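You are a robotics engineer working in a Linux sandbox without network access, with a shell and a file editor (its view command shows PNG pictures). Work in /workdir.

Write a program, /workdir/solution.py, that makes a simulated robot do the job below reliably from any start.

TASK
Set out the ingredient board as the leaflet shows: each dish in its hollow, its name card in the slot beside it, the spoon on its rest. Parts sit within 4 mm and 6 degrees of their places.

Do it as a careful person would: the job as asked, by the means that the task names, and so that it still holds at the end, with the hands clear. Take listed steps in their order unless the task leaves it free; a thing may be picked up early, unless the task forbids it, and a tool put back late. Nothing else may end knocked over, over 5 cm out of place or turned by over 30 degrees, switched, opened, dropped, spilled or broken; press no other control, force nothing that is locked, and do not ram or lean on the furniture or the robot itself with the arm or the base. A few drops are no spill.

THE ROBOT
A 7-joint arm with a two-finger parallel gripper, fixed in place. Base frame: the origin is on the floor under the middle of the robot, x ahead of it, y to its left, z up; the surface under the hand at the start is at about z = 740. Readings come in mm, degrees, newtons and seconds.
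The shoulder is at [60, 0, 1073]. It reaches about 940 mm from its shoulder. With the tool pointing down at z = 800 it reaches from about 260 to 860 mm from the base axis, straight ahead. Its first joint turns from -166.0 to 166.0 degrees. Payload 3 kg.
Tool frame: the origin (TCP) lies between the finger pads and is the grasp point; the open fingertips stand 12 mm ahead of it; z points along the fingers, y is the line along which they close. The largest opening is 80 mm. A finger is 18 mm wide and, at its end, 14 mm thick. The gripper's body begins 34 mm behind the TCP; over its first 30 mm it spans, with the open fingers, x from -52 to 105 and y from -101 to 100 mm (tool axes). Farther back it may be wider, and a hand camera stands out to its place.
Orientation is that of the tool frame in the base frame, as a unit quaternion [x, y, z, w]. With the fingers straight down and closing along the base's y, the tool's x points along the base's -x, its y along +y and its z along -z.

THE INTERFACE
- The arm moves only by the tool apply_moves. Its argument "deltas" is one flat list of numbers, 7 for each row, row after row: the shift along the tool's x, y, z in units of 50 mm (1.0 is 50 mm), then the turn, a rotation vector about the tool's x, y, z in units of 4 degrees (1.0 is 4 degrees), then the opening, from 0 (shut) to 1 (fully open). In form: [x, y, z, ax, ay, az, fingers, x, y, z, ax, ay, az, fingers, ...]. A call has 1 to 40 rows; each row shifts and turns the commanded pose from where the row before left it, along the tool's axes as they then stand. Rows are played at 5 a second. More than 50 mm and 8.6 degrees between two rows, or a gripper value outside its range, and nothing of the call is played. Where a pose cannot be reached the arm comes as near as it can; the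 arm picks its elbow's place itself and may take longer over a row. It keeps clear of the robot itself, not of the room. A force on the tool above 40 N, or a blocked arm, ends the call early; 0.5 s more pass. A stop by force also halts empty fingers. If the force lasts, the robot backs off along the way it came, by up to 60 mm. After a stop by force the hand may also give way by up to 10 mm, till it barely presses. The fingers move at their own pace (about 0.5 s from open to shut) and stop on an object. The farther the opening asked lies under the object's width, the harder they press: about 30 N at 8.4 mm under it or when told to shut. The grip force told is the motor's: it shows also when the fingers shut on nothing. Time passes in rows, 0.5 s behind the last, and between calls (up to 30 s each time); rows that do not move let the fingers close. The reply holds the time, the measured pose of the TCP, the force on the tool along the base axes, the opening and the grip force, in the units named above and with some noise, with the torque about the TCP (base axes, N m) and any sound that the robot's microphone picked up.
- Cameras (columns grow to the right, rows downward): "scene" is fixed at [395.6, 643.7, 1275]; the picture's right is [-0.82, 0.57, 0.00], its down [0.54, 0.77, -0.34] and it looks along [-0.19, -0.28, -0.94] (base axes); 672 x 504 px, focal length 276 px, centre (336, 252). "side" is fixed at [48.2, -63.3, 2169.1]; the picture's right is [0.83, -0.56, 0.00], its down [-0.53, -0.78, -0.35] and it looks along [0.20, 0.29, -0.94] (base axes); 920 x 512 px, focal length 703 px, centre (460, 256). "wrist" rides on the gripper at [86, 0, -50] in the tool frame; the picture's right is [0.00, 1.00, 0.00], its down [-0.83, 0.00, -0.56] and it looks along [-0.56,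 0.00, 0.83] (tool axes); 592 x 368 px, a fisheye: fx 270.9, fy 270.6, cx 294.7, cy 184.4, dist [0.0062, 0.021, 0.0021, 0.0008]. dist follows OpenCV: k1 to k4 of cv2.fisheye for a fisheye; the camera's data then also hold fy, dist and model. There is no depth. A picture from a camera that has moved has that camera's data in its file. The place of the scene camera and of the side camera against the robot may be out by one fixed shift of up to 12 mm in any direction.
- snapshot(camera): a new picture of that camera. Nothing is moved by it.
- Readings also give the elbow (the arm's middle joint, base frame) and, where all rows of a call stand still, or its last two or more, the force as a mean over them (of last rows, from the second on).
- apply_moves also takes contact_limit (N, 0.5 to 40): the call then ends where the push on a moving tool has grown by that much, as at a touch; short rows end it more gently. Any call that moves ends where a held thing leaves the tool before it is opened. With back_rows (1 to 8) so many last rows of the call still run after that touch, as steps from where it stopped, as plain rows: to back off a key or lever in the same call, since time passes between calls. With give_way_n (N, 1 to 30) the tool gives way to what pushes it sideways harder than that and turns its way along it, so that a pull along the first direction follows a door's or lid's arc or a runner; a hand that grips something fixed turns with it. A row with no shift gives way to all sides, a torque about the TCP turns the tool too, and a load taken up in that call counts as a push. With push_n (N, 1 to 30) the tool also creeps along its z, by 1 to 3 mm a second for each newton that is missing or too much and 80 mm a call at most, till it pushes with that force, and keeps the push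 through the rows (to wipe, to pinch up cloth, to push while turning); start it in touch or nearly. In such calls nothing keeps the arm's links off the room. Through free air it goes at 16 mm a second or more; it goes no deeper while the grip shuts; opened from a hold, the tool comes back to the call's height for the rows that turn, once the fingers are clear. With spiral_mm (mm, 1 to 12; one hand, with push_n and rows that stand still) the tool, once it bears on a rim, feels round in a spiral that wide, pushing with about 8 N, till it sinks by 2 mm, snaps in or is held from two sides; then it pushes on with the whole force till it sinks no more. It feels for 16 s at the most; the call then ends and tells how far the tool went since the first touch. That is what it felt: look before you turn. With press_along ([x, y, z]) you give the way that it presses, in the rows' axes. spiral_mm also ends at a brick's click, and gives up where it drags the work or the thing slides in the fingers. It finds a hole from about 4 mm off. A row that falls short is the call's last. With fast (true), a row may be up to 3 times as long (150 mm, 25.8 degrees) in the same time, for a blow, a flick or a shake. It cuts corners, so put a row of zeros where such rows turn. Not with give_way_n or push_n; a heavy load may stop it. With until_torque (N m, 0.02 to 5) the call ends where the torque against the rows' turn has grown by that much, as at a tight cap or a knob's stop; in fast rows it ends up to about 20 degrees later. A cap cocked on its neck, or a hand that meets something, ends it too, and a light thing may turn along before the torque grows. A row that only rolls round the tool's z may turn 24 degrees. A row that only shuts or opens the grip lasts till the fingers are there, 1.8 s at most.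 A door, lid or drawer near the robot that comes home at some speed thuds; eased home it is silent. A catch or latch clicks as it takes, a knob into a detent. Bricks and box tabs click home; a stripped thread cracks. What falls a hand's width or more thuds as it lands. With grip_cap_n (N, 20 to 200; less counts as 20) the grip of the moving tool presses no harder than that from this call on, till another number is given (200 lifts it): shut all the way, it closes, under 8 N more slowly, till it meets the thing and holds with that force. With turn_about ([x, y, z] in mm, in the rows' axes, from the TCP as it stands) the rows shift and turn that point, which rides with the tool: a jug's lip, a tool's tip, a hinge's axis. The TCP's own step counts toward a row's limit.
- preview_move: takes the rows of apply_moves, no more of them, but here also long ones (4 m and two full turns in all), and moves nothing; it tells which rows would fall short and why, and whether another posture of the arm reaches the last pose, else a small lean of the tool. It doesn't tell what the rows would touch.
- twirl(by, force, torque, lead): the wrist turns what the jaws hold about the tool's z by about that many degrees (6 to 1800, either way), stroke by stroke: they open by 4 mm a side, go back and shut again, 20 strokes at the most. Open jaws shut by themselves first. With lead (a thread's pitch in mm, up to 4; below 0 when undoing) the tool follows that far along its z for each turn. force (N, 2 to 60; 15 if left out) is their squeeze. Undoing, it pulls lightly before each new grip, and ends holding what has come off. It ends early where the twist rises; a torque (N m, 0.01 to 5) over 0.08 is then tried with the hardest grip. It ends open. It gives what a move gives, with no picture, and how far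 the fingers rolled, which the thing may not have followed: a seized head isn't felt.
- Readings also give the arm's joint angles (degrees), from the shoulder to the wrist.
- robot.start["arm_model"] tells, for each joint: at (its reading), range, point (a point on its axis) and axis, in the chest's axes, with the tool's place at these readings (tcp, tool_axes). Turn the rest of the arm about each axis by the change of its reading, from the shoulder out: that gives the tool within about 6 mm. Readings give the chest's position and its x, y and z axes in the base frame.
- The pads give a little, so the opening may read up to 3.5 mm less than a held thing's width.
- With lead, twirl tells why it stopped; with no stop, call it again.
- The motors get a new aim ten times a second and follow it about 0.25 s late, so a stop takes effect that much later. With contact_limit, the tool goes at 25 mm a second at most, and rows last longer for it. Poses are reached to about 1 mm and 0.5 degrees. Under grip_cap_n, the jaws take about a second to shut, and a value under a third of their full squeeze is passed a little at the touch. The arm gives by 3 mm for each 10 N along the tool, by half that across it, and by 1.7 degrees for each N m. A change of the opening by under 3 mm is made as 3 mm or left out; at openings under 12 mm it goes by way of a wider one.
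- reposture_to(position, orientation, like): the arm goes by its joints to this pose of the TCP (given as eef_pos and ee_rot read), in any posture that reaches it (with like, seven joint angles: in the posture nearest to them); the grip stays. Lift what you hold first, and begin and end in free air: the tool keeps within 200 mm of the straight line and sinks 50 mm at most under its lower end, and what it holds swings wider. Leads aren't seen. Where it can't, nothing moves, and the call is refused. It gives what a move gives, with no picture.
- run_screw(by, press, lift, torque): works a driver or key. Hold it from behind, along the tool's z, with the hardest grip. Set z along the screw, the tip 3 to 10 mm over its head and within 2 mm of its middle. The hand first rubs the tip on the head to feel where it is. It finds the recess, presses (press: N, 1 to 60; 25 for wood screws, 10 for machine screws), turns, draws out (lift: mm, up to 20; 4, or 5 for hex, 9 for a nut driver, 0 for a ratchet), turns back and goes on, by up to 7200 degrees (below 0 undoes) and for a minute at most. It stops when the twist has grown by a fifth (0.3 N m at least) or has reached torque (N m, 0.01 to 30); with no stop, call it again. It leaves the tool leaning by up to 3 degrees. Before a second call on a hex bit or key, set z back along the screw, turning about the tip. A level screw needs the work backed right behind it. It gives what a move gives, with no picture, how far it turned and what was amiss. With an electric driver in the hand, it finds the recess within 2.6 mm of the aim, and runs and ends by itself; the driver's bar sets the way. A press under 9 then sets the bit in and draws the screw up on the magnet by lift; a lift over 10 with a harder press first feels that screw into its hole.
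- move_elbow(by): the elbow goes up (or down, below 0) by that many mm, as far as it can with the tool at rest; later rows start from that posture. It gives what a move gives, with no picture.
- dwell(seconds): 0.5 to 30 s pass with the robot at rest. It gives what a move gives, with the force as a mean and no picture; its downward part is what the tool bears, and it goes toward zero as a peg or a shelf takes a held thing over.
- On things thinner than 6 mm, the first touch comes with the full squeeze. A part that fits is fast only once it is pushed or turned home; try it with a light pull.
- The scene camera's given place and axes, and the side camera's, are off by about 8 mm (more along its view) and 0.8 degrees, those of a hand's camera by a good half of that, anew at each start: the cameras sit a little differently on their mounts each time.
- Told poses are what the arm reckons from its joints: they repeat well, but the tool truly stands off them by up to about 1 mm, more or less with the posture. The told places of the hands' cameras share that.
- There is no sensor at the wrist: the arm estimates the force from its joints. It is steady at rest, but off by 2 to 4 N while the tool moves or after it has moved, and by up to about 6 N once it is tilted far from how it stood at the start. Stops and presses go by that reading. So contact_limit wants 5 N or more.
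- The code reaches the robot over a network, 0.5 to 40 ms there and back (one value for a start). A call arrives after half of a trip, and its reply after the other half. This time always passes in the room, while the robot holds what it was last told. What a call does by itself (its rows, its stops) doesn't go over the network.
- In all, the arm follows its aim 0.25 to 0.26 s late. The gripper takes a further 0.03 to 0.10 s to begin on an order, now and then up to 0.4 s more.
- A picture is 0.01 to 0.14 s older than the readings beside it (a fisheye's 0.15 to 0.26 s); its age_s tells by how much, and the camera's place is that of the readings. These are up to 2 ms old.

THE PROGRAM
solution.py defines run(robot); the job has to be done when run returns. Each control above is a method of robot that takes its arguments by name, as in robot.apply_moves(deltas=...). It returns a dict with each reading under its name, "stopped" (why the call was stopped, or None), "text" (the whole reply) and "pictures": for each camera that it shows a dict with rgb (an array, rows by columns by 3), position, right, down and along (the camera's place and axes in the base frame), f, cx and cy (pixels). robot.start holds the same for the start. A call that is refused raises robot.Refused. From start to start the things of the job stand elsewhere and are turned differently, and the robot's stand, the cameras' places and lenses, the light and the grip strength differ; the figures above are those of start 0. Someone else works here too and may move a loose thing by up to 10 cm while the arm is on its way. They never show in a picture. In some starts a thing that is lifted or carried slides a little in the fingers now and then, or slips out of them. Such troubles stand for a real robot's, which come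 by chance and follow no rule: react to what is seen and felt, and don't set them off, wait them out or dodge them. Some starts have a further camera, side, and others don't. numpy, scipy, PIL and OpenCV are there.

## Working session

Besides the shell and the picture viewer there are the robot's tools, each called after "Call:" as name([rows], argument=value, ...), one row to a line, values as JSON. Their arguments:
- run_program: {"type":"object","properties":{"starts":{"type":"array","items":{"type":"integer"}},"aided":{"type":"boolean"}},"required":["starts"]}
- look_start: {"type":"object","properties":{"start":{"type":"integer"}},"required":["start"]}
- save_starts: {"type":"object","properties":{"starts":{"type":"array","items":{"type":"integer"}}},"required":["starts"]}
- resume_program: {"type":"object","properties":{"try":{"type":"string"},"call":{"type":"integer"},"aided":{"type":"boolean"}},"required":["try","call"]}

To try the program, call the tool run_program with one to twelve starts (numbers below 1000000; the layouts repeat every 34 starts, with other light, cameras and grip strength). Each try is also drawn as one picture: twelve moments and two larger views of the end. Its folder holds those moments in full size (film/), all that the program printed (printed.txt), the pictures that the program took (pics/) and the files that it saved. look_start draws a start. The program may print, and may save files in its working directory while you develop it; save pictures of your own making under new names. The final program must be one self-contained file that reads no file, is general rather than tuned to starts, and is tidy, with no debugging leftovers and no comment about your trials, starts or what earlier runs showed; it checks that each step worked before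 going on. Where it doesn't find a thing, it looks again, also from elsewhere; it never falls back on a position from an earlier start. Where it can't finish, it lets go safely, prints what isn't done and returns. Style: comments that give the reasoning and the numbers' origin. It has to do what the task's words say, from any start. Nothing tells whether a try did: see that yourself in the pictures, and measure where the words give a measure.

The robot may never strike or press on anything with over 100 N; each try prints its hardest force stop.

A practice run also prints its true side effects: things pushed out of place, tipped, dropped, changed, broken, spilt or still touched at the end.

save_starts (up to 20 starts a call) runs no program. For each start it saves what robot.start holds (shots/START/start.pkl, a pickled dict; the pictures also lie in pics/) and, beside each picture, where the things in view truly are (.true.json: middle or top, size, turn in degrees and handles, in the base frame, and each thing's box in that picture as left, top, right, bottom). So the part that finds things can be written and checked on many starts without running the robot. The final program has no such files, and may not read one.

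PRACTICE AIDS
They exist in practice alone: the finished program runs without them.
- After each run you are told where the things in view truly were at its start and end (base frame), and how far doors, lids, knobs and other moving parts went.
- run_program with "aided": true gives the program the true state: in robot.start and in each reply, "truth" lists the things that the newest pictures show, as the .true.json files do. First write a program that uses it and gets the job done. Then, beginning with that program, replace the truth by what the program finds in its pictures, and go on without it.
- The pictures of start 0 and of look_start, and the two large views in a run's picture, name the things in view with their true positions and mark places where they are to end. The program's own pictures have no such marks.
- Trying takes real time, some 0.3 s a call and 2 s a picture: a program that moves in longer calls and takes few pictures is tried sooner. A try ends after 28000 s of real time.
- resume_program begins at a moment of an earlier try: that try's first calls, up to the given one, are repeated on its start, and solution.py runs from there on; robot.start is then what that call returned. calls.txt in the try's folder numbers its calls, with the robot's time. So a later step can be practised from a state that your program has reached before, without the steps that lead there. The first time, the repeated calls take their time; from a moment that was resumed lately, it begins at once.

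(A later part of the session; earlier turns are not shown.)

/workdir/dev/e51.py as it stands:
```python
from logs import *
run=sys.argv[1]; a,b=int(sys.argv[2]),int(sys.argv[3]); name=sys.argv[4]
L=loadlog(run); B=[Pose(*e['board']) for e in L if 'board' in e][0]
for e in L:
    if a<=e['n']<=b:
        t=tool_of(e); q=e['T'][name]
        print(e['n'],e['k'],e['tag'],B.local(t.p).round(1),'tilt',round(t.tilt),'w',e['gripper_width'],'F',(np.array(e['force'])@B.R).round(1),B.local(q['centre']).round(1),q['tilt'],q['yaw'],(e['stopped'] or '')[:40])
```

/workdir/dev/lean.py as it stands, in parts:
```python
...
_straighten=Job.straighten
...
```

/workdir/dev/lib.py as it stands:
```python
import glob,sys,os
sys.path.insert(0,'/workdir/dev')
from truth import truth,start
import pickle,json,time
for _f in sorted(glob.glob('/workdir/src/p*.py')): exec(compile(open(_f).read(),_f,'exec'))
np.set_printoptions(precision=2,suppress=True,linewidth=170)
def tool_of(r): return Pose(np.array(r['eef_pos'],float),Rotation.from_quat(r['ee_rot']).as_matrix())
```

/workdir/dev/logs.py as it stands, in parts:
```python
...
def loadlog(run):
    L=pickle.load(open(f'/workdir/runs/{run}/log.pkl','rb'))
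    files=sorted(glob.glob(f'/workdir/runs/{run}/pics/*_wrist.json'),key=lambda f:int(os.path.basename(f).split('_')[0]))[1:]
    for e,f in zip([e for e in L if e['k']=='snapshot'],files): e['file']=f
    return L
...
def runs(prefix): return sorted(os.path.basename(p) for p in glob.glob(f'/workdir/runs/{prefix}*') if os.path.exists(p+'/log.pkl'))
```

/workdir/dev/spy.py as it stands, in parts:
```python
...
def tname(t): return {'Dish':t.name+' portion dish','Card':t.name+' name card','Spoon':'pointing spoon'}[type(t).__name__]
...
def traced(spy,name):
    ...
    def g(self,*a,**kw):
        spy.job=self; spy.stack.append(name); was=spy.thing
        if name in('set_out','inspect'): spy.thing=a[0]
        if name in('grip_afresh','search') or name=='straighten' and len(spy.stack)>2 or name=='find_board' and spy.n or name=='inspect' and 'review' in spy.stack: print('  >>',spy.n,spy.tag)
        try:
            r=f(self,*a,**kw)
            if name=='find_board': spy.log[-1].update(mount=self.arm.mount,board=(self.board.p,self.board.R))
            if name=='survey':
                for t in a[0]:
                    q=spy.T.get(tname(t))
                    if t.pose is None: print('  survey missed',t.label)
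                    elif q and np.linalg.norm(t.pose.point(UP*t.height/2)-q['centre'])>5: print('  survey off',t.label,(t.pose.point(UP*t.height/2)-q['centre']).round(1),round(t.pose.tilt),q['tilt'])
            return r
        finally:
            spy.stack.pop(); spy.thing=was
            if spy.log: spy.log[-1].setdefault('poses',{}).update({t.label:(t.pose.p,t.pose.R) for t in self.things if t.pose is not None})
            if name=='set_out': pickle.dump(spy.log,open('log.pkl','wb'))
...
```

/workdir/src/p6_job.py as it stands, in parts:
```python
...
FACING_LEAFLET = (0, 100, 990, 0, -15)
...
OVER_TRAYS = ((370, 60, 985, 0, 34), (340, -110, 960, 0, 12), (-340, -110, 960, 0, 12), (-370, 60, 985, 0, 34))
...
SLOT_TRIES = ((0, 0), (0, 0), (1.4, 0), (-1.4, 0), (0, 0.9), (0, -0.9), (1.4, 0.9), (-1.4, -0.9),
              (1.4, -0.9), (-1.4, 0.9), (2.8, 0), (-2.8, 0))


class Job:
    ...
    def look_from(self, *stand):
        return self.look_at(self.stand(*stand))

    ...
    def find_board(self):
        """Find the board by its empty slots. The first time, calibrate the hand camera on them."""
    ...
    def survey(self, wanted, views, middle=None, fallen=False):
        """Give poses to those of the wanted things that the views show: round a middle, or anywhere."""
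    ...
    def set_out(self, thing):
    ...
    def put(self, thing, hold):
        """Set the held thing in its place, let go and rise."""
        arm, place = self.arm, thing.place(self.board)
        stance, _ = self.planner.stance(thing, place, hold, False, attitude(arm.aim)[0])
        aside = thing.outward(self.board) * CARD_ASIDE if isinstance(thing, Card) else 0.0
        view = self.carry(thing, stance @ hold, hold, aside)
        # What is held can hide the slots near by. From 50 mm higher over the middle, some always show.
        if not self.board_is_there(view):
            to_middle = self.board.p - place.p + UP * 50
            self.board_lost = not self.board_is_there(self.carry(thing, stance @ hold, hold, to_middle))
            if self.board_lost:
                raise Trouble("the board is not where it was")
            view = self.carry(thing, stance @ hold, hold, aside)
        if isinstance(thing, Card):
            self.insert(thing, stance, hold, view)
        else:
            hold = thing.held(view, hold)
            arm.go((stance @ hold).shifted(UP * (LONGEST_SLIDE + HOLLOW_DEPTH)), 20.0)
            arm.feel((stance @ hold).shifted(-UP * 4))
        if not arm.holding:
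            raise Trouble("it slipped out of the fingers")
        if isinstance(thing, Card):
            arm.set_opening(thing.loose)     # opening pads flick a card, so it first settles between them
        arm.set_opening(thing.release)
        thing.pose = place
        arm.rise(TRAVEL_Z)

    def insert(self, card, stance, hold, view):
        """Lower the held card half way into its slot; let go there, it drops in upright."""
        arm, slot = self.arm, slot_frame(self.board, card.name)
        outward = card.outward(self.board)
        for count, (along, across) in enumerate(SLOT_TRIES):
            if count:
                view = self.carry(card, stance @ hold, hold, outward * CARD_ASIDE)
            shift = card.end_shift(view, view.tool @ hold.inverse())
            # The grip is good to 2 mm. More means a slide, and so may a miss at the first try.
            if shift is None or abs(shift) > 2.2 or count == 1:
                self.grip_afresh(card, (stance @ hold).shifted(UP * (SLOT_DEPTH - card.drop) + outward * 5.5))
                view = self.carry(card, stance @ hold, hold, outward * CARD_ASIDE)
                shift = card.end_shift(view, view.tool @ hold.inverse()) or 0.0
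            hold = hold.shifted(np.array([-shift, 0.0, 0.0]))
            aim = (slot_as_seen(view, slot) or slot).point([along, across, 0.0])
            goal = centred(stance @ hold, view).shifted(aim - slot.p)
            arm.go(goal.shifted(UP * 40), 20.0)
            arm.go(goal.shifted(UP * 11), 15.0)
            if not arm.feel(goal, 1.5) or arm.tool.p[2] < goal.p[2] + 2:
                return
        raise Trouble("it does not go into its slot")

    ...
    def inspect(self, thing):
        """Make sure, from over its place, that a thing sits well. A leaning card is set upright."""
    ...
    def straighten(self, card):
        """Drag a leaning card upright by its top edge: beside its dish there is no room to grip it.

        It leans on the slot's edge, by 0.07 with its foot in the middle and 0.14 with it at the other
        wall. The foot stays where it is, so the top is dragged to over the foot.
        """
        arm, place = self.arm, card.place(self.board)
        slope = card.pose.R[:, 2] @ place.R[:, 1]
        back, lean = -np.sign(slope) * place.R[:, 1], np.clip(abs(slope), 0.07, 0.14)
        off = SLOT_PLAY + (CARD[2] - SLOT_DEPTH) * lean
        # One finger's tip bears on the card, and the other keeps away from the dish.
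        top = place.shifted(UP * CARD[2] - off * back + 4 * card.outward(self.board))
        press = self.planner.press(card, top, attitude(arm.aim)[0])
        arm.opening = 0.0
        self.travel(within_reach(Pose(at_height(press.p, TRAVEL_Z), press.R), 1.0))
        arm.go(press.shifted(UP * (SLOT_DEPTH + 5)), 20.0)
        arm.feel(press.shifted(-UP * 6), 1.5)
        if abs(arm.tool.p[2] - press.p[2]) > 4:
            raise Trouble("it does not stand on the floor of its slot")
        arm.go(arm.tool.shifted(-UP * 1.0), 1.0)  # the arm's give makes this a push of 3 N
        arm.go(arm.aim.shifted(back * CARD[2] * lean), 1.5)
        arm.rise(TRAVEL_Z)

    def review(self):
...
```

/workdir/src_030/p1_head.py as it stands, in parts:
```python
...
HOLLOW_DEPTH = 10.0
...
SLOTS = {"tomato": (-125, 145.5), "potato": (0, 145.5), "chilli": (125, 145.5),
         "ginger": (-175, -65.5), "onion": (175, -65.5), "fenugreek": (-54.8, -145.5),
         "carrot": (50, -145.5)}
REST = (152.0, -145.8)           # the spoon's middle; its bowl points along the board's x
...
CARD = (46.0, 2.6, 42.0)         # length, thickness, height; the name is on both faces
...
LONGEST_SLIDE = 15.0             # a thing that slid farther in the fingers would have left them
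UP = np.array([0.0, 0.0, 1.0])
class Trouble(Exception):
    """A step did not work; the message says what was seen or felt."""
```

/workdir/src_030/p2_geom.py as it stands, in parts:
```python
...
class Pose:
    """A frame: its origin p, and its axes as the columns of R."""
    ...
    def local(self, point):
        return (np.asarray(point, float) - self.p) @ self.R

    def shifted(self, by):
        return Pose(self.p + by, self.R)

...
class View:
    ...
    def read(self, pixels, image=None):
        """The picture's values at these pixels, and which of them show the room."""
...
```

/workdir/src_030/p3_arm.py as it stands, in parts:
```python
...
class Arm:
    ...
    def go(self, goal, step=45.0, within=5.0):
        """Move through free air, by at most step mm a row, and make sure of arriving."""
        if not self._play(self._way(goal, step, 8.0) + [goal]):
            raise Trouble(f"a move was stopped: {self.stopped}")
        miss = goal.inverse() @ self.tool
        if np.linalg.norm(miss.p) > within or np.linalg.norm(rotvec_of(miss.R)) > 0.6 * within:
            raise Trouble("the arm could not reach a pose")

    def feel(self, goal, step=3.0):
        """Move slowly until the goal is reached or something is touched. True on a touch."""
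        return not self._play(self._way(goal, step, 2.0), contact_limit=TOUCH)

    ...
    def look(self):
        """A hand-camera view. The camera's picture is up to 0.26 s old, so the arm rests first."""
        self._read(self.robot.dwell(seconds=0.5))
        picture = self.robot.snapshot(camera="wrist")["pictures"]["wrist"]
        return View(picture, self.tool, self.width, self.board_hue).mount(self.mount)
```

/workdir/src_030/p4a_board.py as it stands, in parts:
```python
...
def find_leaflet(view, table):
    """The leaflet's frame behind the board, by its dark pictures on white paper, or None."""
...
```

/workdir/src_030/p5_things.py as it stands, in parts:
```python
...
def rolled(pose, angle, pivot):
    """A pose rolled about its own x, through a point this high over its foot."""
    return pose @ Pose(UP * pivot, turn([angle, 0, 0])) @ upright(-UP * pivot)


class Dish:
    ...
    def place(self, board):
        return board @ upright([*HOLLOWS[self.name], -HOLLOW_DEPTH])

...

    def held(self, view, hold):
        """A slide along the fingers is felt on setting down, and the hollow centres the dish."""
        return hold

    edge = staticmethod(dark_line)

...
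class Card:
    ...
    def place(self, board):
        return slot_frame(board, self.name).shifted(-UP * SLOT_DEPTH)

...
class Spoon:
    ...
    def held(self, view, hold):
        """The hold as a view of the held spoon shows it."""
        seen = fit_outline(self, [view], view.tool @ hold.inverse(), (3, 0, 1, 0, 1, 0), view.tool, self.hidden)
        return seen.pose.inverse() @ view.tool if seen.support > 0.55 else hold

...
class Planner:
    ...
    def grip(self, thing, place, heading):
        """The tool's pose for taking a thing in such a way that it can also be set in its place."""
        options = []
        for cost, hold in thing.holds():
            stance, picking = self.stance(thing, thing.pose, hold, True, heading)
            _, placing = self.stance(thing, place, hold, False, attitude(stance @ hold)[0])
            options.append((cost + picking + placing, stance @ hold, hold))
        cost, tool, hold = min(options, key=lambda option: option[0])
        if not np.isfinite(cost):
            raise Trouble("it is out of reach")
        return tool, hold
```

```bash
cd /workdir/dev; cat > e53.py <<'E'
from logs import *
for run in [r for a in sys.argv[1:] for r in runs(a)]:
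    L=loadlog(run); B=[Pose(*e['board']) for e in L if 'board' in e][0]
    for i,e in enumerate(L):
        if 'straighten' in e['tag'] and 'straighten' not in L[i-1]['tag']:
            name=e['tag'].split()[1]; k=name+' name card'
            j=i
            while 'straighten' in L[j]['tag']: j+=1
            seq=L[i-1:j]
            s=[n for n,x in enumerate(seq) if x['stopped']]
            if not s: continue
            s=s[0]
            ys=[B.local(tool_of(x).p) for x in seq]
            print(run[4:],name.ljust(9),'pitch',round(tool_of(seq[s]).tilt),'tilts',[x['T'][k]['tilt'] for x in seq[s-1:s+4]],'cy',[round(B.local(x['T'][k]['centre'])[1]-SLOTS[name][1],1) for x in seq[s-1:s+4]],'dy',round(ys[s+2][1]-ys[s+1][1],1),'dz',round(ys[s+1][2]-ys[s][2],1),round(ys[s+2][2]-ys[s][2],1),'rise dy',round(ys[s+3][1]-ys[s+2][1],1),'Fz',[x['force'][2] for x in seq[s-1:s+3]])
E
python e53.py 032 033
```

```text
start1027 onion     pitch 0 tilts [2, 5, 4, 1, 3] cy [np.float64(0.9), np.float64(1.6), np.float64(0.9), np.float64(-0.5), np.float64(-0.5)] dy -3.5 dz -0.3 -0.1 rise dy -0.7 Fz [1.9, 1.9, 3.5, 2.9]
start1027 onion     pitch 0 tilts [3, 2, 2, 2, 0] cy [np.float64(-0.5), np.float64(-0.5), np.float64(-0.5), np.float64(0.9), np.float64(0.1)] dy 3.1 dz -0.2 0.1 rise dy 0.3 Fz [0.9, 0.9, 3.3, 4.0]
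start1024 fenugreek pitch 0 tilts [7, 9, 7, 1, 0] cy [np.float64(-1.7), np.float64(-1.7), np.float64(-1.0), np.float64(0.4), np.float64(0.4)] dy 4.4 dz -0.2 0.5 rise dy 0.7 Fz [2.0, 3.0, 1.9, 7.2]
start1024 carrot    pitch 0 tilts [4, 4, 4, 1, 2] cy [np.float64(-1.5), np.float64(-1.5), np.float64(-0.8), np.float64(1.4), np.float64(1.4)] dy 3.5 dz -0.2 -0.1 rise dy 0.9 Fz [-1.1, 1.4, 3.3, 2.8]
start1024 ginger    pitch 0 tilts [7, 6, 7, 1, 8] cy [np.float64(2.2), np.float64(2.2), np.float64(2.2), np.float64(-0.6), np.float64(2.2)] dy -5.4 dz -0.2 0.0 rise dy -0.3 Fz [0.8, 1.0, 2.9, 3.3]
start1024 ginger    pitch 0 tilts [8, 8, 8, 1, 8] cy [np.float64(2.2), np.float64(2.2), np.float64(2.2), np.float64(0.8), np.float64(2.2)] dy -5.0 dz -0.4 0.0 rise dy -0.8 Fz [2.2, 1.0, 3.3, 3.7]
start1024 ginger    pitch 0 tilts [8, 7, 7, 0, 0] cy [np.float64(2.2), np.float64(2.2), np.float64(2.2), np.float64(-0.6), np.float64(-0.6)] dy -5.1 dz -0.1 0.1 rise dy -0.2 Fz [1.2, -0.4, 1.7, 2.8]
start1024 onion     pitch 0 tilts [5, 8, 7, 1, 2] cy [np.float64(0.6), np.float64(0.6), np.float64(0.6), np.float64(2.8), np.float64(3.5)] dy 4.5 dz -0.4 0.3 rise dy 1.4 Fz [0.2, 2.9, 4.6, 5.5]
start1024 tomato    pitch 0 tilts [8, 8, 8, 2, 2] cy [np.float64(-0.7), np.float64(-0.7), np.float64(-0.7), np.float64(2.2), np.float64(2.2)] dy 6.5 dz -0.1 0.0 rise dy 0.6 Fz [2.3, 1.4, 2.4, 6.3]
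start1024 chilli    pitch 0 tilts [6, 7, 8, 2, 8] cy [np.float64(0.9), np.float64(0.2), np.float64(0.2), np.float64(2.3), np.float64(0.2)] dy 3.6 dz -0.3 -0.1 rise dy 0.6 Fz [0.5, 2.1, 4.3, 4.3]
start1024 chilli    pitch 0 tilts [8, 8, 8, 2, 8] cy [np.float64(0.2), np.float64(-0.5), np.float64(-0.5), np.float64(2.3), np.float64(0.2)] dy 4.5 dz -0.2 0.0 rise dy 0.9 Fz [1.0, 0.8, 2.1, 5.8]
start1024 chilli    pitch 0 tilts [8, 9, 8, 1, 8] cy [np.float64(0.2), np.float64(-0.5), np.float64(-0.5), np.float64(2.3), np.float64(0.2)] dy 4.9 dz -0.1 0.3 rise dy 0.9 Fz [0.1, 1.5, 2.7, 4.8]
start1024 chilli    pitch 0 tilts [8, 8, 7, 0, 8] cy [np.float64(0.2), np.float64(0.2), np.float64(0.2), np.float64(2.3), np.float64(-0.5)] dy 5.1 dz -0.1 0.1 rise dy 0.5 Fz [1.1, 0.9, 1.8, 0.8]
start1024 chilli    pitch 0 tilts [8, 8, 7, 0, 2] cy [np.float64(-0.5), np.float64(-0.5), np.float64(0.2), np.float64(2.3), np.float64(2.3)] dy 4.7 dz -0.2 0.2 rise dy 0.9 Fz [1.2, 2.6, 3.1, 3.9]
start1024 potato    pitch 0 tilts [3, 0, 1, 4, 4] cy [np.float64(3.0), np.float64(1.5), np.float64(2.2), np.float64(0.1), np.float64(0.1)] dy -3.5 dz -0.2 -0.5 rise dy 0.6 Fz [0.1, 0.4, 3.4, 3.6]
start1024 potato    pitch 0 tilts [4, 5, 4, 0, 0] cy [np.float64(0.1), np.float64(0.1), np.float64(0.1), np.float64(1.5), np.float64(1.5)] dy 3.4 dz -0.1 0.2 rise dy 0.0 Fz [0.4, 1.3, 3.4, 2.7]
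start1027 tomato    pitch 0 tilts [8, 6, 7, 1, 0] cy [np.float64(-1.9), np.float64(-1.2), np.float64(-1.2), np.float64(1.0), np.float64(1.0)] dy 5.8 dz 0.1 0.3 rise dy -0.1 Fz [0.2, 1.0, 2.0, 3.8]
start1027 potato    pitch 0 tilts [4, 5, 5, 0, 0] cy [np.float64(1.8), np.float64(1.8), np.float64(1.8), np.float64(-0.4), np.float64(-0.4)] dy -3.4 dz 0.0 0.0 rise dy -1.1 Fz [1.0, 3.6, 5.5, 5.6]
start1027 onion     pitch 0 tilts [8, 7, 7, 1, 3] cy [np.float64(2.2), np.float64(1.5), np.float64(1.5), np.float64(-0.6), np.float64(-1.3)] dy -5.5 dz -0.1 0.1 rise dy -0.7 Fz [2.3, 2.0, 3.2, 6.1]
start1027 onion     pitch 0 tilts [3, 4, 3, 2, 0] cy [np.float64(-1.3), np.float64(-1.3), np.float64(-1.3), np.float64(0.9), np.float64(0.1)] dy 4.2 dz -0.1 0.0 rise dy -0.8 Fz [1.0, 2.0, 3.2, 2.8]
start1027 ginger    pitch 0 tilts [8, 6, 7, 0, 0] cy [np.float64(-1.2), np.float64(-1.2), np.float64(-1.2), np.float64(0.9), np.float64(0.9)] dy 5.1 dz -0.2 0.4 rise dy 0.5 Fz [1.2, 4.1, 4.4, 5.9]
start1027 fenugreek pitch 0 tilts [7, 7, 8, 2, 8] cy [np.float64(-2.2), np.float64(-0.8), np.float64(-2.2), np.float64(0.6), np.float64(-2.2)] dy 3.9 dz -0.2 0.1 rise dy 0.4 Fz [1.3, 2.4, 3.9, 3.0]
start1027 fenugreek pitch 0 tilts [8, 7, 8, 2, 8] cy [np.float64(-2.2), np.float64(-0.8), np.float64(-2.2), np.float64(0.6), np.float64(-2.2)] dy 3.8 dz -0.2 0.2 rise dy 0.5 Fz [1.7, 1.9, 3.8, 3.9]
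start1027 fenugreek pitch 0 tilts [8, 7, 8, 0, 0] cy [np.float64(-2.2), np.float64(-1.5), np.float64(-1.5), np.float64(0.6), np.float64(0.6)] dy 5.6 dz -0.2 0.2 rise dy -1.0 Fz [1.7, 2.5, 4.0, 5.9]
start1027 carrot    pitch 0 tilts [8, 8, 8, 2, 0] cy [np.float64(2.2), np.float64(2.2), np.float64(2.2), np.float64(-0.6), np.float64(0.1)] dy -6.5 dz -0.1 0.3 rise dy -0.7 Fz [1.3, 2.5, 3.8, 3.5]
start1031 chilli    pitch 30 tilts [8, 7, 7, 0, 0] cy [np.float64(-1.4), np.float64(-1.4), np.float64(-1.4), np.float64(0.7), np.float64(0.7)] dy 5.5 dz -0.1 0.0 rise dy 0.7 Fz [-0.1, 1.7, 3.2, 3.1]
start1031 potato    pitch 10 tilts [7, 7, 8, 0, 0] cy [np.float64(-1.4), np.float64(-1.4), np.float64(-2.1), np.float64(0.7), np.float64(0.7)] dy 5.4 dz -0.3 0.0 rise dy 0.3 Fz [0.9, 0.8, 2.9, 3.6]
start1031 tomato    pitch 10 tilts [8, 8, 8, 1, 8] cy [np.float64(2.1), np.float64(2.9), np.float64(2.9), np.float64(-0.7), np.float64(2.1)] dy -6.2 dz -0.2 0.2 rise dy -0.1 Fz [0.0, 1.1, 2.0, 2.7]
start1031 tomato    pitch 10 tilts [8, 8, 8, 0, 8] cy [np.float64(2.1), np.float64(2.1), np.float64(2.1), np.float64(-0.0), np.float64(2.1)] dy -5.7 dz -0.2 0.0 rise dy -0.6 Fz [-0.8, 0.6, 1.7, 3.3]
start1031 tomato    pitch 10 tilts [8, 8, 8, 1, 2] cy [np.float64(2.1), np.float64(2.8), np.float64(2.1), np.float64(-0.0), np.float64(-0.0)] dy -5.0 dz -0.3 0.2 rise dy -0.3 Fz [-1.3, 1.0, 2.0, 3.1]
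start1031 onion     pitch 0 tilts [8, 8, 7, 2, 2] cy [np.float64(2.7), np.float64(2.7), np.float64(2.0), np.float64(-0.1), np.float64(-0.8)] dy -5.8 dz -0.2 0.1 rise dy -0.8 Fz [0.0, 0.7, 1.8, 3.9]
start1031 ginger    pitch 0 tilts [8, 6, 7, 2, 2] cy [np.float64(-1.9), np.float64(-1.2), np.float64(-1.9), np.float64(0.9), np.float64(-0.5)] dy 6.2 dz -0.2 0.3 rise dy 0.1 Fz [-2.7, 1.0, 1.7, 3.2]
start1031 carrot    pitch 0 tilts [8, 8, 8, 1, 8] cy [np.float64(-2.2), np.float64(-2.2), np.float64(-2.2), np.float64(0.6), np.float64(-2.2)] dy 6.1 dz -0.2 0.3 rise dy 0.2 Fz [-0.9, 0.6, 2.0, 2.6]
start1031 carrot    pitch 0 tilts [8, 8, 8, 1, 0] cy [np.float64(-2.2), np.float64(-2.2), np.float64(-2.2), np.float64(0.6), np.float64(0.6)] dy 6.3 dz -0.2 0.0 rise dy -1.2 Fz [-0.2, 0.8, 2.0, 3.6]
start1031 fenugreek pitch 0 tilts [6, 7, 7, 0, 0] cy [np.float64(2.6), np.float64(2.6), np.float64(1.9), np.float64(-0.9), np.float64(0.5)] dy -5.1 dz -0.2 -0.1 rise dy -0.1 Fz [0.4, 0.9, 1.5, 3.8]
start1056 tomato    pitch 0 tilts [8, 7, 7, 2, 8] cy [np.float64(-2.3), np.float64(-2.3), np.float64(-2.3), np.float64(0.5), np.float64(-2.3)] dy 6.2 dz -0.2 -0.1 rise dy -0.3 Fz [-0.3, 0.2, 1.9, 3.0]
start1056 tomato    pitch 0 tilts [8, 8, 8, 0, 0] cy [np.float64(-2.3), np.float64(-2.3), np.float64(-3.1), np.float64(-0.2), np.float64(-0.2)] dy 5.9 dz -0.3 -0.1 rise dy -0.8 Fz [0.0, 1.2, 1.5, 4.8]
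start1056 potato    pitch 0 tilts [8, 7, 7, 1, 0] cy [np.float64(-3.0), np.float64(-3.0), np.float64(-3.0), np.float64(-0.2), np.float64(-0.2)] dy 5.5 dz -0.1 -0.1 rise dy 0.1 Fz [-0.3, 1.4, 2.6, 2.8]
start1056 chilli    pitch 1 tilts [8, 8, 7, 0, 0] cy [np.float64(1.3), np.float64(2.0), np.float64(0.6), np.float64(-1.5), np.float64(-1.5)] dy -4.6 dz -0.4 0.0 rise dy 0.0 Fz [-0.5, 1.7, 1.1, 2.4]
start1056 ginger    pitch 0 tilts [8, 8, 8, 1, 8] cy [np.float64(1.2), np.float64(1.2), np.float64(1.2), np.float64(-0.3), np.float64(1.2)] dy -5.2 dz -0.1 0.1 rise dy -0.7 Fz [-0.3, 1.5, 3.2, 2.4]
start1056 ginger    pitch 0 tilts [8, 8, 7, 0, 8] cy [np.float64(1.2), np.float64(1.2), np.float64(1.2), np.float64(-1.7), np.float64(1.2)] dy -5.6 dz 0.0 0.3 rise dy 0.0 Fz [0.8, 1.5, 2.8, 3.7]
start1056 ginger    pitch 0 tilts [8, 8, 7, 0, 8] cy [np.float64(1.2), np.float64(1.2), np.float64(1.2), np.float64(-1.0), np.float64(1.9)] dy -5.7 dz -0.1 0.0 rise dy -0.0 Fz [-0.5, 1.6, 2.7, 3.0]
start1056 ginger    pitch 0 tilts [8, 8, 8, 0, 0] cy [np.float64(1.9), np.float64(1.9), np.float64(1.9), np.float64(-1.0), np.float64(-1.0)] dy -5.6 dz -0.1 0.2 rise dy -0.4 Fz [-0.7, 0.6, 2.3, 2.5]
start1056 onion     pitch 1 tilts [8, 6, 7, 3, 0] cy [np.float64(-3.0), np.float64(-2.3), np.float64(-3.0), np.float64(0.5), np.float64(-0.2)] dy 6.4 dz -0.4 0.3 rise dy 0.4 Fz [0.4, 2.1, 3.5, 4.0]
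start1056 fenugreek pitch 0 tilts [7, 6, 7, 0, 0] cy [np.float64(-2.9), np.float64(-2.2), np.float64(-2.9), np.float64(-0.1), np.float64(-0.1)] dy 5.3 dz -0.3 0.0 rise dy -0.6 Fz [-0.6, 0.8, 2.6, 3.1]
start1056 carrot    pitch 0 tilts [4, 5, 5, 1, 0] cy [np.float64(1.2), np.float64(1.2), np.float64(0.5), np.float64(-1.6), np.float64(-0.9)] dy -3.9 dz -0.2 -0.1 rise dy -1.0 Fz [-0.2, 0.0, 2.7, 3.4]
```

```bash
cd /workdir; python - <<'E'
import re
p='src/p6_job.py'; s=open(p).read()
s=s.replace('''              (1.4, -0.9), (-1.4, 0.9), (2.8, 0), (-2.8, 0))
''','''              (1.4, -0.9), (-1.4, 0.9), (2.8, 0), (-2.8, 0))
FORK_TRIES = (0, 1.5, -1.5, 3, -3)   # the same across the spoon's rest, whose forks leave it 1 mm
''')
s=s.replace('''            self.insert(thing, stance, hold, view)
        else:
            hold = thing.held(view, hold)
            arm.go((stance @ hold).shifted(UP * (LONGEST_SLIDE + HOLLOW_DEPTH)), 20.0)
            arm.feel((stance @ hold).shifted(-UP * 4))
''','''            self.insert(thing, stance, hold, view)
        elif isinstance(thing, Spoon):
            self.lay_in_forks(stance @ thing.held(view, hold))
        else:
            self.lower(stance @ hold)        # the hollow centres the dish
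''')
s=s.replace('''    def insert(self, card, stance, hold, view):
''','''    def lower(self, goal):
        """Lower the held thing till it touches, which is early if it slid in the fingers. Returns
        how far over the goal the tool then is."""
        self.arm.go(goal.shifted(UP * (LONGEST_SLIDE + HOLLOW_DEPTH)), 20.0)
        self.arm.feel(goal.shifted(-UP * 4))
        return self.arm.tool.p[2] - goal.p[2]

    def lay_in_forks(self, goal):
        """Lower the held spoon into its rest. On a prong it stops 6 mm high, and would roll over if
        let go there. One that slid in the fingers is high at each try; then the lowest counts."""
        aims, heights = [goal.shifted(across * self.board.R[:, 1]) for across in FORK_TRIES], []
        for aim in aims:
            heights.append(self.lower(aim))
            if heights[-1] < 4.5:
                return
        self.lower(aims[np.argmin(heights)])

    def insert(self, card, stance, hold, view):
''')
s=s.replace('''        arm.go(arm.aim.shifted(back * CARD[2] * lean), 1.5)
''','''        arm.go(arm.aim.shifted(back * CARD[2] * lean), 1.5)
        arm.go(arm.aim.shifted(UP * 4), 0.4)      # let go of all at once, the card springs back
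''')
open(p,'w').write(s)
p='src/p5_things.py'; s=open(p).read()
s=s.replace('''    def held(self, view, hold):
        """A slide along the fingers is felt on setting down, and the hollow centres the dish."""
        return hold

''','')
s=s.replace('''        if not np.isfinite(cost):
            raise Trouble("it is out of reach")''','''        if not np.isfinite(cost):
            thing.pose = None        # it may have been seen wrongly, so it is sought anew
            raise Trouble("it is out of reach")''')
open(p,'w').write(s)
E
cat > dev/fork.py <<'E'

# practice only: the spoon alone, set down again and again with an offset; then three cards, tipped again and again
_lay=Job.lay_in_forks; _lower=Job.lower; _straighten=Job.straighten
def _l(self,goal):
    spy=self.arm.robot; self.hs=[]
    _lay(self,goal.shifted(self.off*self.board.R[:,1]))
def _lo(self,goal):
    h=_lower(self,goal); q=self.arm.robot.T['pointing spoon']
    getattr(self,'hs',[]).append((round(float(h),1),round(float(self.board.local(q['centre'])[2]))))
    return h
def _s(self,card):
    spy=self.arm.robot; k=tname(card); t0=spy.T[k]['tilt']
    _straighten(self,card); self.arm.look(); self.drags.append((t0,spy.T[k]['tilt']))
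def _w(self):
    self.find_board(); spy=self.arm.robot
    self.planner.leaflet = find_leaflet(self.look_from(*FACING_LEAFLET), self.table)
    self.survey(self.things, [self.look_from(*stand) for stand in OVER_TRAYS])
    for self.off in (0,1,-1,2,-2,3,-3):
        self.set_out(self.spoon); q=spy.T['pointing spoon']
        print('off',self.off,self.hs,(self.board.local(q['centre'])-[*REST,0]).round(1),q['tilt'])
        if self.spoon not in self.done: break
        self.done.clear()
    self.drags=[]
    for card in (self.cards[0],self.cards[3],self.cards[5]):
        self.set_out(card); pl=card.place(self.board)
        for lean in (8,-8,8,-8):
            card.pose=rolled(pl,lean,5); _straighten(self,card); self.drags=[]
            try: self.inspect(card)
            except Trouble as t: print(t); break
            finally: print(card.name,self.drags)
Job.lay_in_forks=_l; Job.lower=_lo; Job.straighten=_s; Job.work=_w
E
sed -i "s/or name=='straighten' and len(spy.stack)>2 /or name=='straighten' and 'set_out' in spy.stack /" dev/spy.py
./build.sh dev/spy.py dev/fork.py
```

```text
1672 solution.py
```

Call:
run_program(starts=[1024,1056,1031], aided=true)

```text
start 1024: the program ran to its end; ended at 980 s after 696 calls; force stops 0; side effects: none; picture: runs/034_start1024/film.png
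truly, at the start (base frame, mm): ingredient board middle [421.0, -386.0, 756.0], turned 46.0 degrees; pointing spoon middle [599.0, -134.0, 754.0], turned -44.0 degrees; potato portion dish middle [822.0, -167.0, 771.0], turned -134.0 degrees; potato name card middle [177.0, -569.0, 765.0], turned -135.0 degrees; tomato portion dish middle [138.0, -711.0, 765.0], turned -135.0 degrees; tomato name card middle [308.0, -699.0, 765.0], turned -135.0 degrees; chilli portion dish middle [764.0, -287.0, 765.0], turned -134.0 degrees; chilli name card middle [243.0, -634.0, 765.0], turned -135.0 degrees; ginger portion dish middle [21.0, -648.0, 765.0], turned -103.0 degrees; ginger name card middle [145.0, -537.0, 765.0], turned -135.0 degrees; onion portion dish middle [688.0, -212.0, 765.0], turned -134.0 degrees; onion name card middle [340.0, -732.0, 765.0], turned -135.0 degrees; fenugreek portion dish middle [228.0, -801.0, 771.0], turned -135.0 degrees; fenugreek name card middle [275.0, -667.0, 765.0], turned -135.0 degrees; carrot portion dish middle [670.0, -17.0, 771.0], turned -45.0 degrees; carrot name card middle [210.0, -602.0, 765.0], turned -135.0 degrees
truly, at the end (base frame, mm): ingredient board middle [421.0, -386.0, 756.0], turned 46.0 degrees; pointing spoon middle [631.0, -379.0, 768.0], turned 45.0 degrees; potato portion dish middle [822.0, -167.0, 771.0], turned -134.0 degrees; potato name card middle [178.0, -569.0, 765.0], turned -135.0 degrees; tomato portion dish middle [138.0, -711.0, 765.0], turned -135.0 degrees; tomato name card middle [230.0, -373.0, 769.0], turned 46.0 degrees; chilli portion dish middle [764.0, -287.0, 765.0], turned -134.0 degrees; chilli name card middle [243.0, -635.0, 765.0], turned -135.0 degrees; ginger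 portion dish middle [21.0, -648.0, 765.0], turned -103.0 degrees; ginger name card middle [344.0, -558.0, 769.0], turned 46.0 degrees; onion portion dish middle [688.0, -212.0, 765.0], turned -134.0 degrees; onion name card middle [340.0, -732.0, 765.0], turned -135.0 degrees; fenugreek portion dish middle [228.0, -801.0, 771.0], turned -135.0 degrees; fenugreek name card middle [485.0, -528.0, 769.0], turned 46.0 degrees; carrot portion dish middle [670.0, -17.0, 771.0], turned -46.0 degrees; carrot name card middle [210.0, -602.0, 765.0], turned -135.0 degrees
  survey missed fenugreek dish
off 0 [(9.2, 11), (8.5, 10), (8.5, 10), (14.5, 16), (14.3, 16), (8.3, 10)] [-0.1  1.3 10.3] 0
off 1 [(2.1, 11)] [ 2.7  1.3 10.3] 0
off -1 [(1.2, 10)] [-0.8 -0.8 10.3] 0
off 2 [(1.4, 11)] [-0.1  1.3 10.3] 0
off -2 [(7.5, 16), (7.4, 16), (7.5, 16), (1.4, 10)] [-0.1  1.3 10.3] 0
off 3 [(7.8, 16), (7.8, 17), (1.8, 10)] [-0.1  1.3 10.3] 0
off -3 [(7.0, 16), (6.2, 15), (7.3, 16), (1.2, 10)] [-0.1  1.3 10.3] 0
tomato [(8, 0)]
tomato [(8, 0)]
tomato [(8, 8), (8, 2)]
tomato [(8, 0)]
  ~~ slide 371 set_out/put/carry ginger card [-0.0, 0.0, 4.0] tilt 1 w 2.3
  >> 380 set_out/put/insert/grip_afresh ginger card
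ginger [(8, 0)]
ginger [(8, 3), (3, 0)]
ginger [(8, 0)]
ginger [(8, 2), (2, 2)]
fenugreek [(8, 0)]
  !! 631 inspect/straighten fenugreek card | ginger name card [344.0, -557.0, 769.0] 46.0 -> [344.0, -558.0, 769.0] 46.0 tilt 0
fenugreek [(8, 8), (8, 0)]
fenugreek [(8, 0)]
fenugreek [(8, 0)]
Not in place: tomato dish, potato dish, chilli dish, ginger dish, onion dish, fenugreek dish, carrot dish, potato card, chilli card, onion card, carrot card, spoon
calls 696 clock 980.1

start 1056: the program ran to its end; ended at 910 s after 648 calls; force stops 0; side effects: none; picture: runs/034_start1056/film.png
truly, at the start (base frame, mm): ingredient board middle [396.0, 425.0, 756.0], turned -45.0 degrees; pointing spoon middle [94.0, 573.0, 754.0], turned 41.0 degrees; potato portion dish middle [135.0, 808.0, 771.0], turned 93.0 degrees; potato name card middle [540.0, 151.0, 765.0], turned -46.0 degrees; tomato portion dish middle [709.0, 74.0, 765.0], turned -71.0 degrees; tomato name card middle [671.0, 279.0, 765.0], turned -46.0 degrees; chilli portion dish middle [248.0, 711.0, 765.0], turned 42.0 degrees; chilli name card middle [605.0, 215.0, 765.0], turned -46.0 degrees; ginger portion dish middle [565.0, 46.0, 765.0], turned -103.0 degrees; ginger name card middle [507.0, 118.0, 765.0], turned -46.0 degrees; onion portion dish middle [179.0, 654.0, 765.0], turned -49.0 degrees; onion name card middle [704.0, 311.0, 765.0], turned -46.0 degrees; fenugreek portion dish middle [772.0, 199.0, 771.0], turned -46.0 degrees; fenugreek name card middle [638.0, 247.0, 765.0], turned -46.0 degrees; carrot portion dish middle [-23.0, 666.0, 771.0], turned -18.0 degrees; carrot name card middle [573.0, 183.0, 765.0], turned -46.0 degrees
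truly, at the end (base frame, mm): ingredient board middle [396.0, 425.0, 756.0], turned -45.0 degrees; pointing spoon middle [397.0, 213.0, 768.0], turned -46.0 degrees; potato portion dish middle [135.0, 808.0, 771.0], turned 93.0 degrees; potato name card middle [540.0, 151.0, 765.0], turned -46.0 degrees; tomato portion dish middle [709.0, 74.0, 765.0], turned -71.0 degrees; tomato name card middle [412.0, 615.0, 769.0], turned -45.0 degrees; chilli portion dish middle [248.0, 711.0, 765.0], turned 42.0 degrees; chilli name card middle [605.0, 215.0, 765.0], turned -46.0 degrees; ginger portion dish middle [565.0, 46.0, 765.0], turned -103.0 degrees; ginger name card middle [227.0, 502.0, 769.0], turned -45.0 degrees; onion portion dish middle [179.0, 654.0, 765.0], turned -49.0 degrees; onion name card middle [704.0, 311.0, 765.0], turned -46.0 degrees; fenugreek portion dish middle [772.0, 199.0, 771.0], turned -46.0 degrees; fenugreek name card middle [253.0, 362.0, 769.0], turned -45.0 degrees; carrot portion dish middle [-23.0, 667.0, 771.0], turned -18.0 degrees; carrot name card middle [573.0, 183.0, 765.0], turned -46.0 degrees
off 0 [(2.4, 10)] [ 0.2 -0.6 10.3] 0
off 1 [(-0.4, 10)] [-0.5  0.1 10.3] 0
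off -1 [(1.2, 10)] [ 0.9 -1.3 10.3] 0
off 2 [(-0.3, 11)] [-0.5  1.5 10.3] 0
off -2 [(5.2, 16), (-0.8, 10)] [-1.2 -0.6 10.3] 0
off 3 [(5.4, 16), (5.5, 16), (-0.6, 10)] [-0.5  0.1 10.3] 0
off -3 [(4.5, 16), (-1.5, 10)] [ 0.2 -2.  10.3] 0
tomato [(8, 0)]
tomato [(8, 0)]
tomato [(8, 0)]
tomato [(8, 0)]
ginger [(8, 0)]
ginger [(8, 0)]
ginger [(8, 6), (6, 8), (8, 0)]
ginger [(8, 2)]
  !! 513 set_out/put fenugreek card | ginger name card [227.0, 502.0, 769.0] -45.0 -> [227.0, 502.0, 769.0] -45.0 tilt 0
fenugreek [(8, 8), (8, 0)]
fenugreek [(8, 0)]
fenugreek [(8, 0)]
fenugreek [(8, 0)]
Not in place: tomato dish, potato dish, chilli dish, ginger dish, onion dish, fenugreek dish, carrot dish, potato card, chilli card, onion card, carrot card, spoon
calls 648 clock 909.7

start 1031: the program ran to its end; ended at 977 s after 697 calls; force stops 0; side effects: none; picture: runs/034_start1031/film.png
truly, at the start (base frame, mm): ingredient board middle [576.0, 392.0, 756.0], turned -42.0 degrees; pointing spoon middle [270.0, 523.0, 754.0], turned 43.0 degrees; potato portion dish middle [270.0, 729.0, 771.0], turned 54.0 degrees; potato name card middle [711.0, 107.0, 765.0], turned -45.0 degrees; tomato portion dish middle [852.0, 67.0, 765.0], turned -45.0 degrees; tomato name card middle [841.0, 237.0, 765.0], turned -45.0 degrees; chilli portion dish middle [466.0, 685.0, 765.0], turned 131.0 degrees; chilli name card middle [776.0, 172.0, 765.0], turned -45.0 degrees; ginger portion dish middle [757.0, 13.0, 765.0], turned 116.0 degrees; ginger name card middle [678.0, 74.0, 765.0], turned -45.0 degrees; onion portion dish middle [353.0, 608.0, 765.0], turned -47.0 degrees; onion name card middle [873.0, 269.0, 765.0], turned -45.0 degrees; fenugreek portion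 dish middle [943.0, 158.0, 771.0], turned -45.0 degrees; fenugreek name card middle [808.0, 204.0, 765.0], turned -45.0 degrees; carrot portion dish middle [160.0, 590.0, 771.0], turned 115.0 degrees; carrot name card middle [743.0, 139.0, 765.0], turned -45.0 degrees
truly, at the end (base frame, mm): ingredient board middle [576.0, 392.0, 756.0], turned -42.0 degrees; pointing spoon middle [589.0, 182.0, 768.0], turned -43.0 degrees; potato portion dish middle [270.0, 729.0, 771.0], turned 54.0 degrees; potato name card middle [711.0, 107.0, 765.0], turned -45.0 degrees; tomato portion dish middle [852.0, 67.0, 765.0], turned -45.0 degrees; tomato name card middle [580.0, 585.0, 769.0], turned -42.0 degrees; chilli portion dish middle [466.0, 685.0, 765.0], turned 131.0 degrees; chilli name card middle [776.0, 172.0, 765.0], turned -45.0 degrees; ginger portion dish middle [757.0, 13.0, 765.0], turned 116.0 degrees; ginger name card middle [402.0, 462.0, 769.0], turned -42.0 degrees; onion portion dish middle [353.0, 608.0, 765.0], turned -47.0 degrees; onion name card middle [873.0, 269.0, 765.0], turned -45.0 degrees; fenugreek portion dish middle [942.0, 157.0, 771.0], turned -45.0 degrees; fenugreek name card middle [438.0, 320.0, 769.0], turned -42.0 degrees; carrot portion dish middle [161.0, 589.0, 771.0], turned 116.0 degrees; carrot name card middle [743.0, 139.0, 765.0], turned -45.0 degrees
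off 0 [(0.8, 10)] [ 0.4  1.4 10.3] 0
off 1 [(1.0, 10)] [-0.4  0.8 10.3] 0
off -1 [(5.4, 16), (-0.4, 10)] [-0.4  0.8 10.3] 0
off 2 [(-0.7, 10)] [-0.3  2.2 10.3] 0
off -2 [(5.7, 16), (5.3, 16), (6.0, 16), (0.0, 10)] [-1.1  0.1 10.3] 0
off 3 [(7.9, 16), (7.9, 16), (1.8, 10)] [-0.4  0.8 10.3] 0
off -3 [(8.1, 16), (8.1, 16), (7.7, 16), (1.5, 10)] [-0.4  0.8 10.3] 0
tomato [(8, 7), (7, 0)]
tomato [(8, 8), (8, 2)]
tomato [(8, 3)]
tomato [(8, 2)]
  !! 385 set_out/put ginger card | tomato name card [580.0, 584.0, 769.0] -42.0 -> [580.0, 585.0, 769.0] -42.0 tilt 0
ginger [(8, 2)]
ginger [(8, 0)]
ginger [(8, 3), (3, 3), (3, 0)]
ginger [(8, 8), (8, 0)]
  >> 564 set_out/put/insert/grip_afresh fenugreek card
  ~~ slide 574 set_out/put/insert fenugreek card [-0.0, 1.0, 5.0] tilt 1 w 2.4
fenugreek [(8, 2)]
fenugreek [(8, 0)]
fenugreek [(8, 0)]
fenugreek [(8, 0)]
Not in place: tomato dish, potato dish, chilli dish, ginger dish, onion dish, fenugreek dish, carrot dish, potato card, chilli card, onion card, carrot card, spoon
calls 697 clock 976.7
```

```bash
cd /workdir/dev; python - <<'E'
from logs import *
L=loadlog('034_start1024'); n=[e['n'] for e in L if 'take spoon' in e['tag']][0]; print(n)
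E
python e51.py 034_start1024 34 66 'pointing spoon'
```

```text
34
34 apply_moves set_out/take spoon [303.3  53.4 127. ] tilt 20 w 26.3 F [3.  0.8 0.8] [304.7  49.7  -3.7] 0 -44.0 
35 dwell set_out/take spoon [303.4  53.4 126.9] tilt 20 w 26.3 F [2.8 0.9 0.9] [304.7  49.7  -3.7] 0 -44.0 
36 snapshot set_out/take spoon [303.4  53.4 126.9] tilt 20 w 26.3 F [2.8 0.9 0.9] [304.7  49.7  -3.7] 0 -44.0 
37 apply_moves set_out/take spoon [304.3  52.5  73.6] tilt 20 w 26.3 F [ 0.6 -0.7 -0.2] [304.7  49.7  -3.7] 0 -44.0 
38 apply_moves set_out/take spoon [304.8  52.5  35.9] tilt 20 w 26.3 F [ 1.9 -0.9 -0.8] [304.7  49.7  -3.7] 0 -44.0 
39 dwell set_out/take spoon [304.8  52.5  36.1] tilt 20 w 26.3 F [ 2.  -1.1 -0.6] [304.7  49.7  -3.7] 0 -44.0 
40 snapshot set_out/take spoon [304.8  52.5  36.1] tilt 20 w 26.3 F [ 2.  -1.1 -0.6] [304.7  49.7  -3.7] 0 -44.0 
41 apply_moves set_out/take spoon [304.8  52.4  30.9] tilt 20 w 26.3 F [1.6 0.3 0.3] [304.7  49.7  -3.7] 0 -44.0 
42 apply_moves set_out/take spoon [304.5  52.4   8.4] tilt 20 w 26.3 F [ 1.8 -1.   2.6] [304.7  49.7  -3.7] 0 -44.0 
43 apply_moves set_out/take spoon [304.3  52.4   8.3] tilt 20 w 6.0 F [ 0.7 -0.9  3.2] [304.7  49.7  -3.7] 0 -44.0 
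44 apply_moves set_out/take spoon [305.   53.5  78.6] tilt 20 w 6.0 F [1.5 0.2 0.8] [304.7  51.1  66.3] 0 -44.0 
45 apply_moves set_out/put/carry spoon [ 149.4 -145.7   79.1] tilt 21 w 5.9 F [ 2.5 -1.6 -1.1] [ 151.9 -145.9   64.3] 3 45.0 
46 dwell set_out/put/carry spoon [ 149.3 -145.7   79.1] tilt 21 w 5.9 F [ 2.7 -1.6 -1. ] [ 151.9 -145.9   64.3] 3 45.0 
47 snapshot set_out/put/carry spoon [ 149.3 -145.7   79.1] tilt 21 w 5.9 F [ 2.7 -1.6 -1. ] [ 151.9 -145.9   64.3] 3 45.0 
48 apply_moves set_out/put spoon [ 149.9 -145.5   42.1] tilt 20 w 5.9 F [ 2.8 -0.6 -1.2] [ 152.6 -145.2   27.3] 2 46.0 
49 apply_moves set_out/put spoon [ 150.  -144.8   26.2] tilt 20 w 5.9 F [ 0.8 -2.4  1. ] [ 152.6 -145.2   11.3] 2 46.0 stopped in row 8: the force on the tool 
50 apply_moves set_out/put spoon [ 149.2 -144.8   42.3] tilt 21 w 5.9 F [ 3.9 -2.9 -0.9] [ 151.9 -144.5   27.3] 3 45.0 
51 apply_moves set_out/put spoon [ 149.  -145.2   25.5] tilt 20 w 5.9 F [ 1.6 -1.5  0.2] [ 151.2 -145.2   10.3] 0 46.0 stopped in row 9: the force on the tool 
52 apply_moves set_out/put spoon [ 149.9 -147.    41.5] tilt 20 w 5.9 F [ 1.5 -0.8 -1.6] [ 152.6 -146.6   26.3] 0 45.0 
53 apply_moves set_out/put spoon [ 149.4 -146.9   25.5] tilt 20 w 5.9 F [ 2.4 -1.2 -1.1] [ 152.6 -146.6   10.3] 0 45.0 stopped in row 9: the force on the tool 
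54 apply_moves set_out/put spoon [ 149.8 -142.6   42. ] tilt 20 w 5.9 F [ 1.5 -1.  -1.4] [ 152.6 -142.4   27.3] 0 46.0 
55 apply_moves set_out/put spoon [ 149.7 -142.6   31.5] tilt 20 w 5.9 F [-0.9 -0.9  0.3] [ 152.6 -142.4   16.3] 1 46.0 stopped in row 7: the force on the tool 
56 apply_moves set_out/put spoon [ 149.  -148.7   41.9] tilt 20 w 5.9 F [ 0.4 -1.1  0.2] [ 151.8 -148.7   27.3] 1 46.0 
57 apply_moves set_out/put spoon [ 150.2 -149.5   31.3] tilt 20 w 5.9 F [ 1.5 -0.9  1.1] [ 152.5 -149.5   16.3] 0 46.0 stopped in row 7: the force on the tool 
58 apply_moves set_out/put spoon [ 148.6 -143.5   42. ] tilt 20 w 5.9 F [ 2.6 -0.9  0.2] [ 151.2 -143.8   27.3] 0 46.0 
59 apply_moves set_out/put spoon [ 149.3 -143.9   25.3] tilt 20 w 5.9 F [ 2.  -0.6  0.9] [ 151.9 -144.5   10.3] 0 46.0 stopped in row 9: the force on the tool 
60 apply_moves set_out/put spoon [ 149.3 -143.9   25.3] tilt 20 w 15.8 F [ 2.  -0.9  0.1] [ 151.9 -144.5   10.3] 0 46.0 
61 apply_moves set_out/put spoon [ 149.  -143.5  126.9] tilt 20 w 15.8 F [ 1.5 -1.8  0.6] [ 151.9 -144.5   10.3] 0 46.0 
62 apply_moves set_out/inspect spoon [ 149.  -143.5  126.8] tilt 20 w 39.8 F [ 2.1 -1.   0.3] [ 151.9 -144.5   10.3] 0 46.0 
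63 dwell set_out/inspect spoon [ 149.1 -143.6  126.8] tilt 20 w 39.8 F [ 1.8 -1.   0.2] [ 151.9 -144.5   10.3] 0 46.0 
64 snapshot set_out/inspect spoon [ 149.1 -143.6  126.8] tilt 20 w 39.8 F [ 1.8 -1.   0.2] [ 151.9 -144.5   10.3] 0 46.0 
65 apply_moves set_out/take spoon [ 145.2 -145.6  126.9] tilt 8 w 25.9 F [ 0.4 -1.  -0.3] [ 151.9 -144.5   10.3] 0 46.0 
66 dwell set_out/take spoon [ 145.2 -145.6  126.9] tilt 8 w 25.9 F [ 0.1 -1.  -0.3] [ 151.9 -144.5   10.3] 0 46.0 
```

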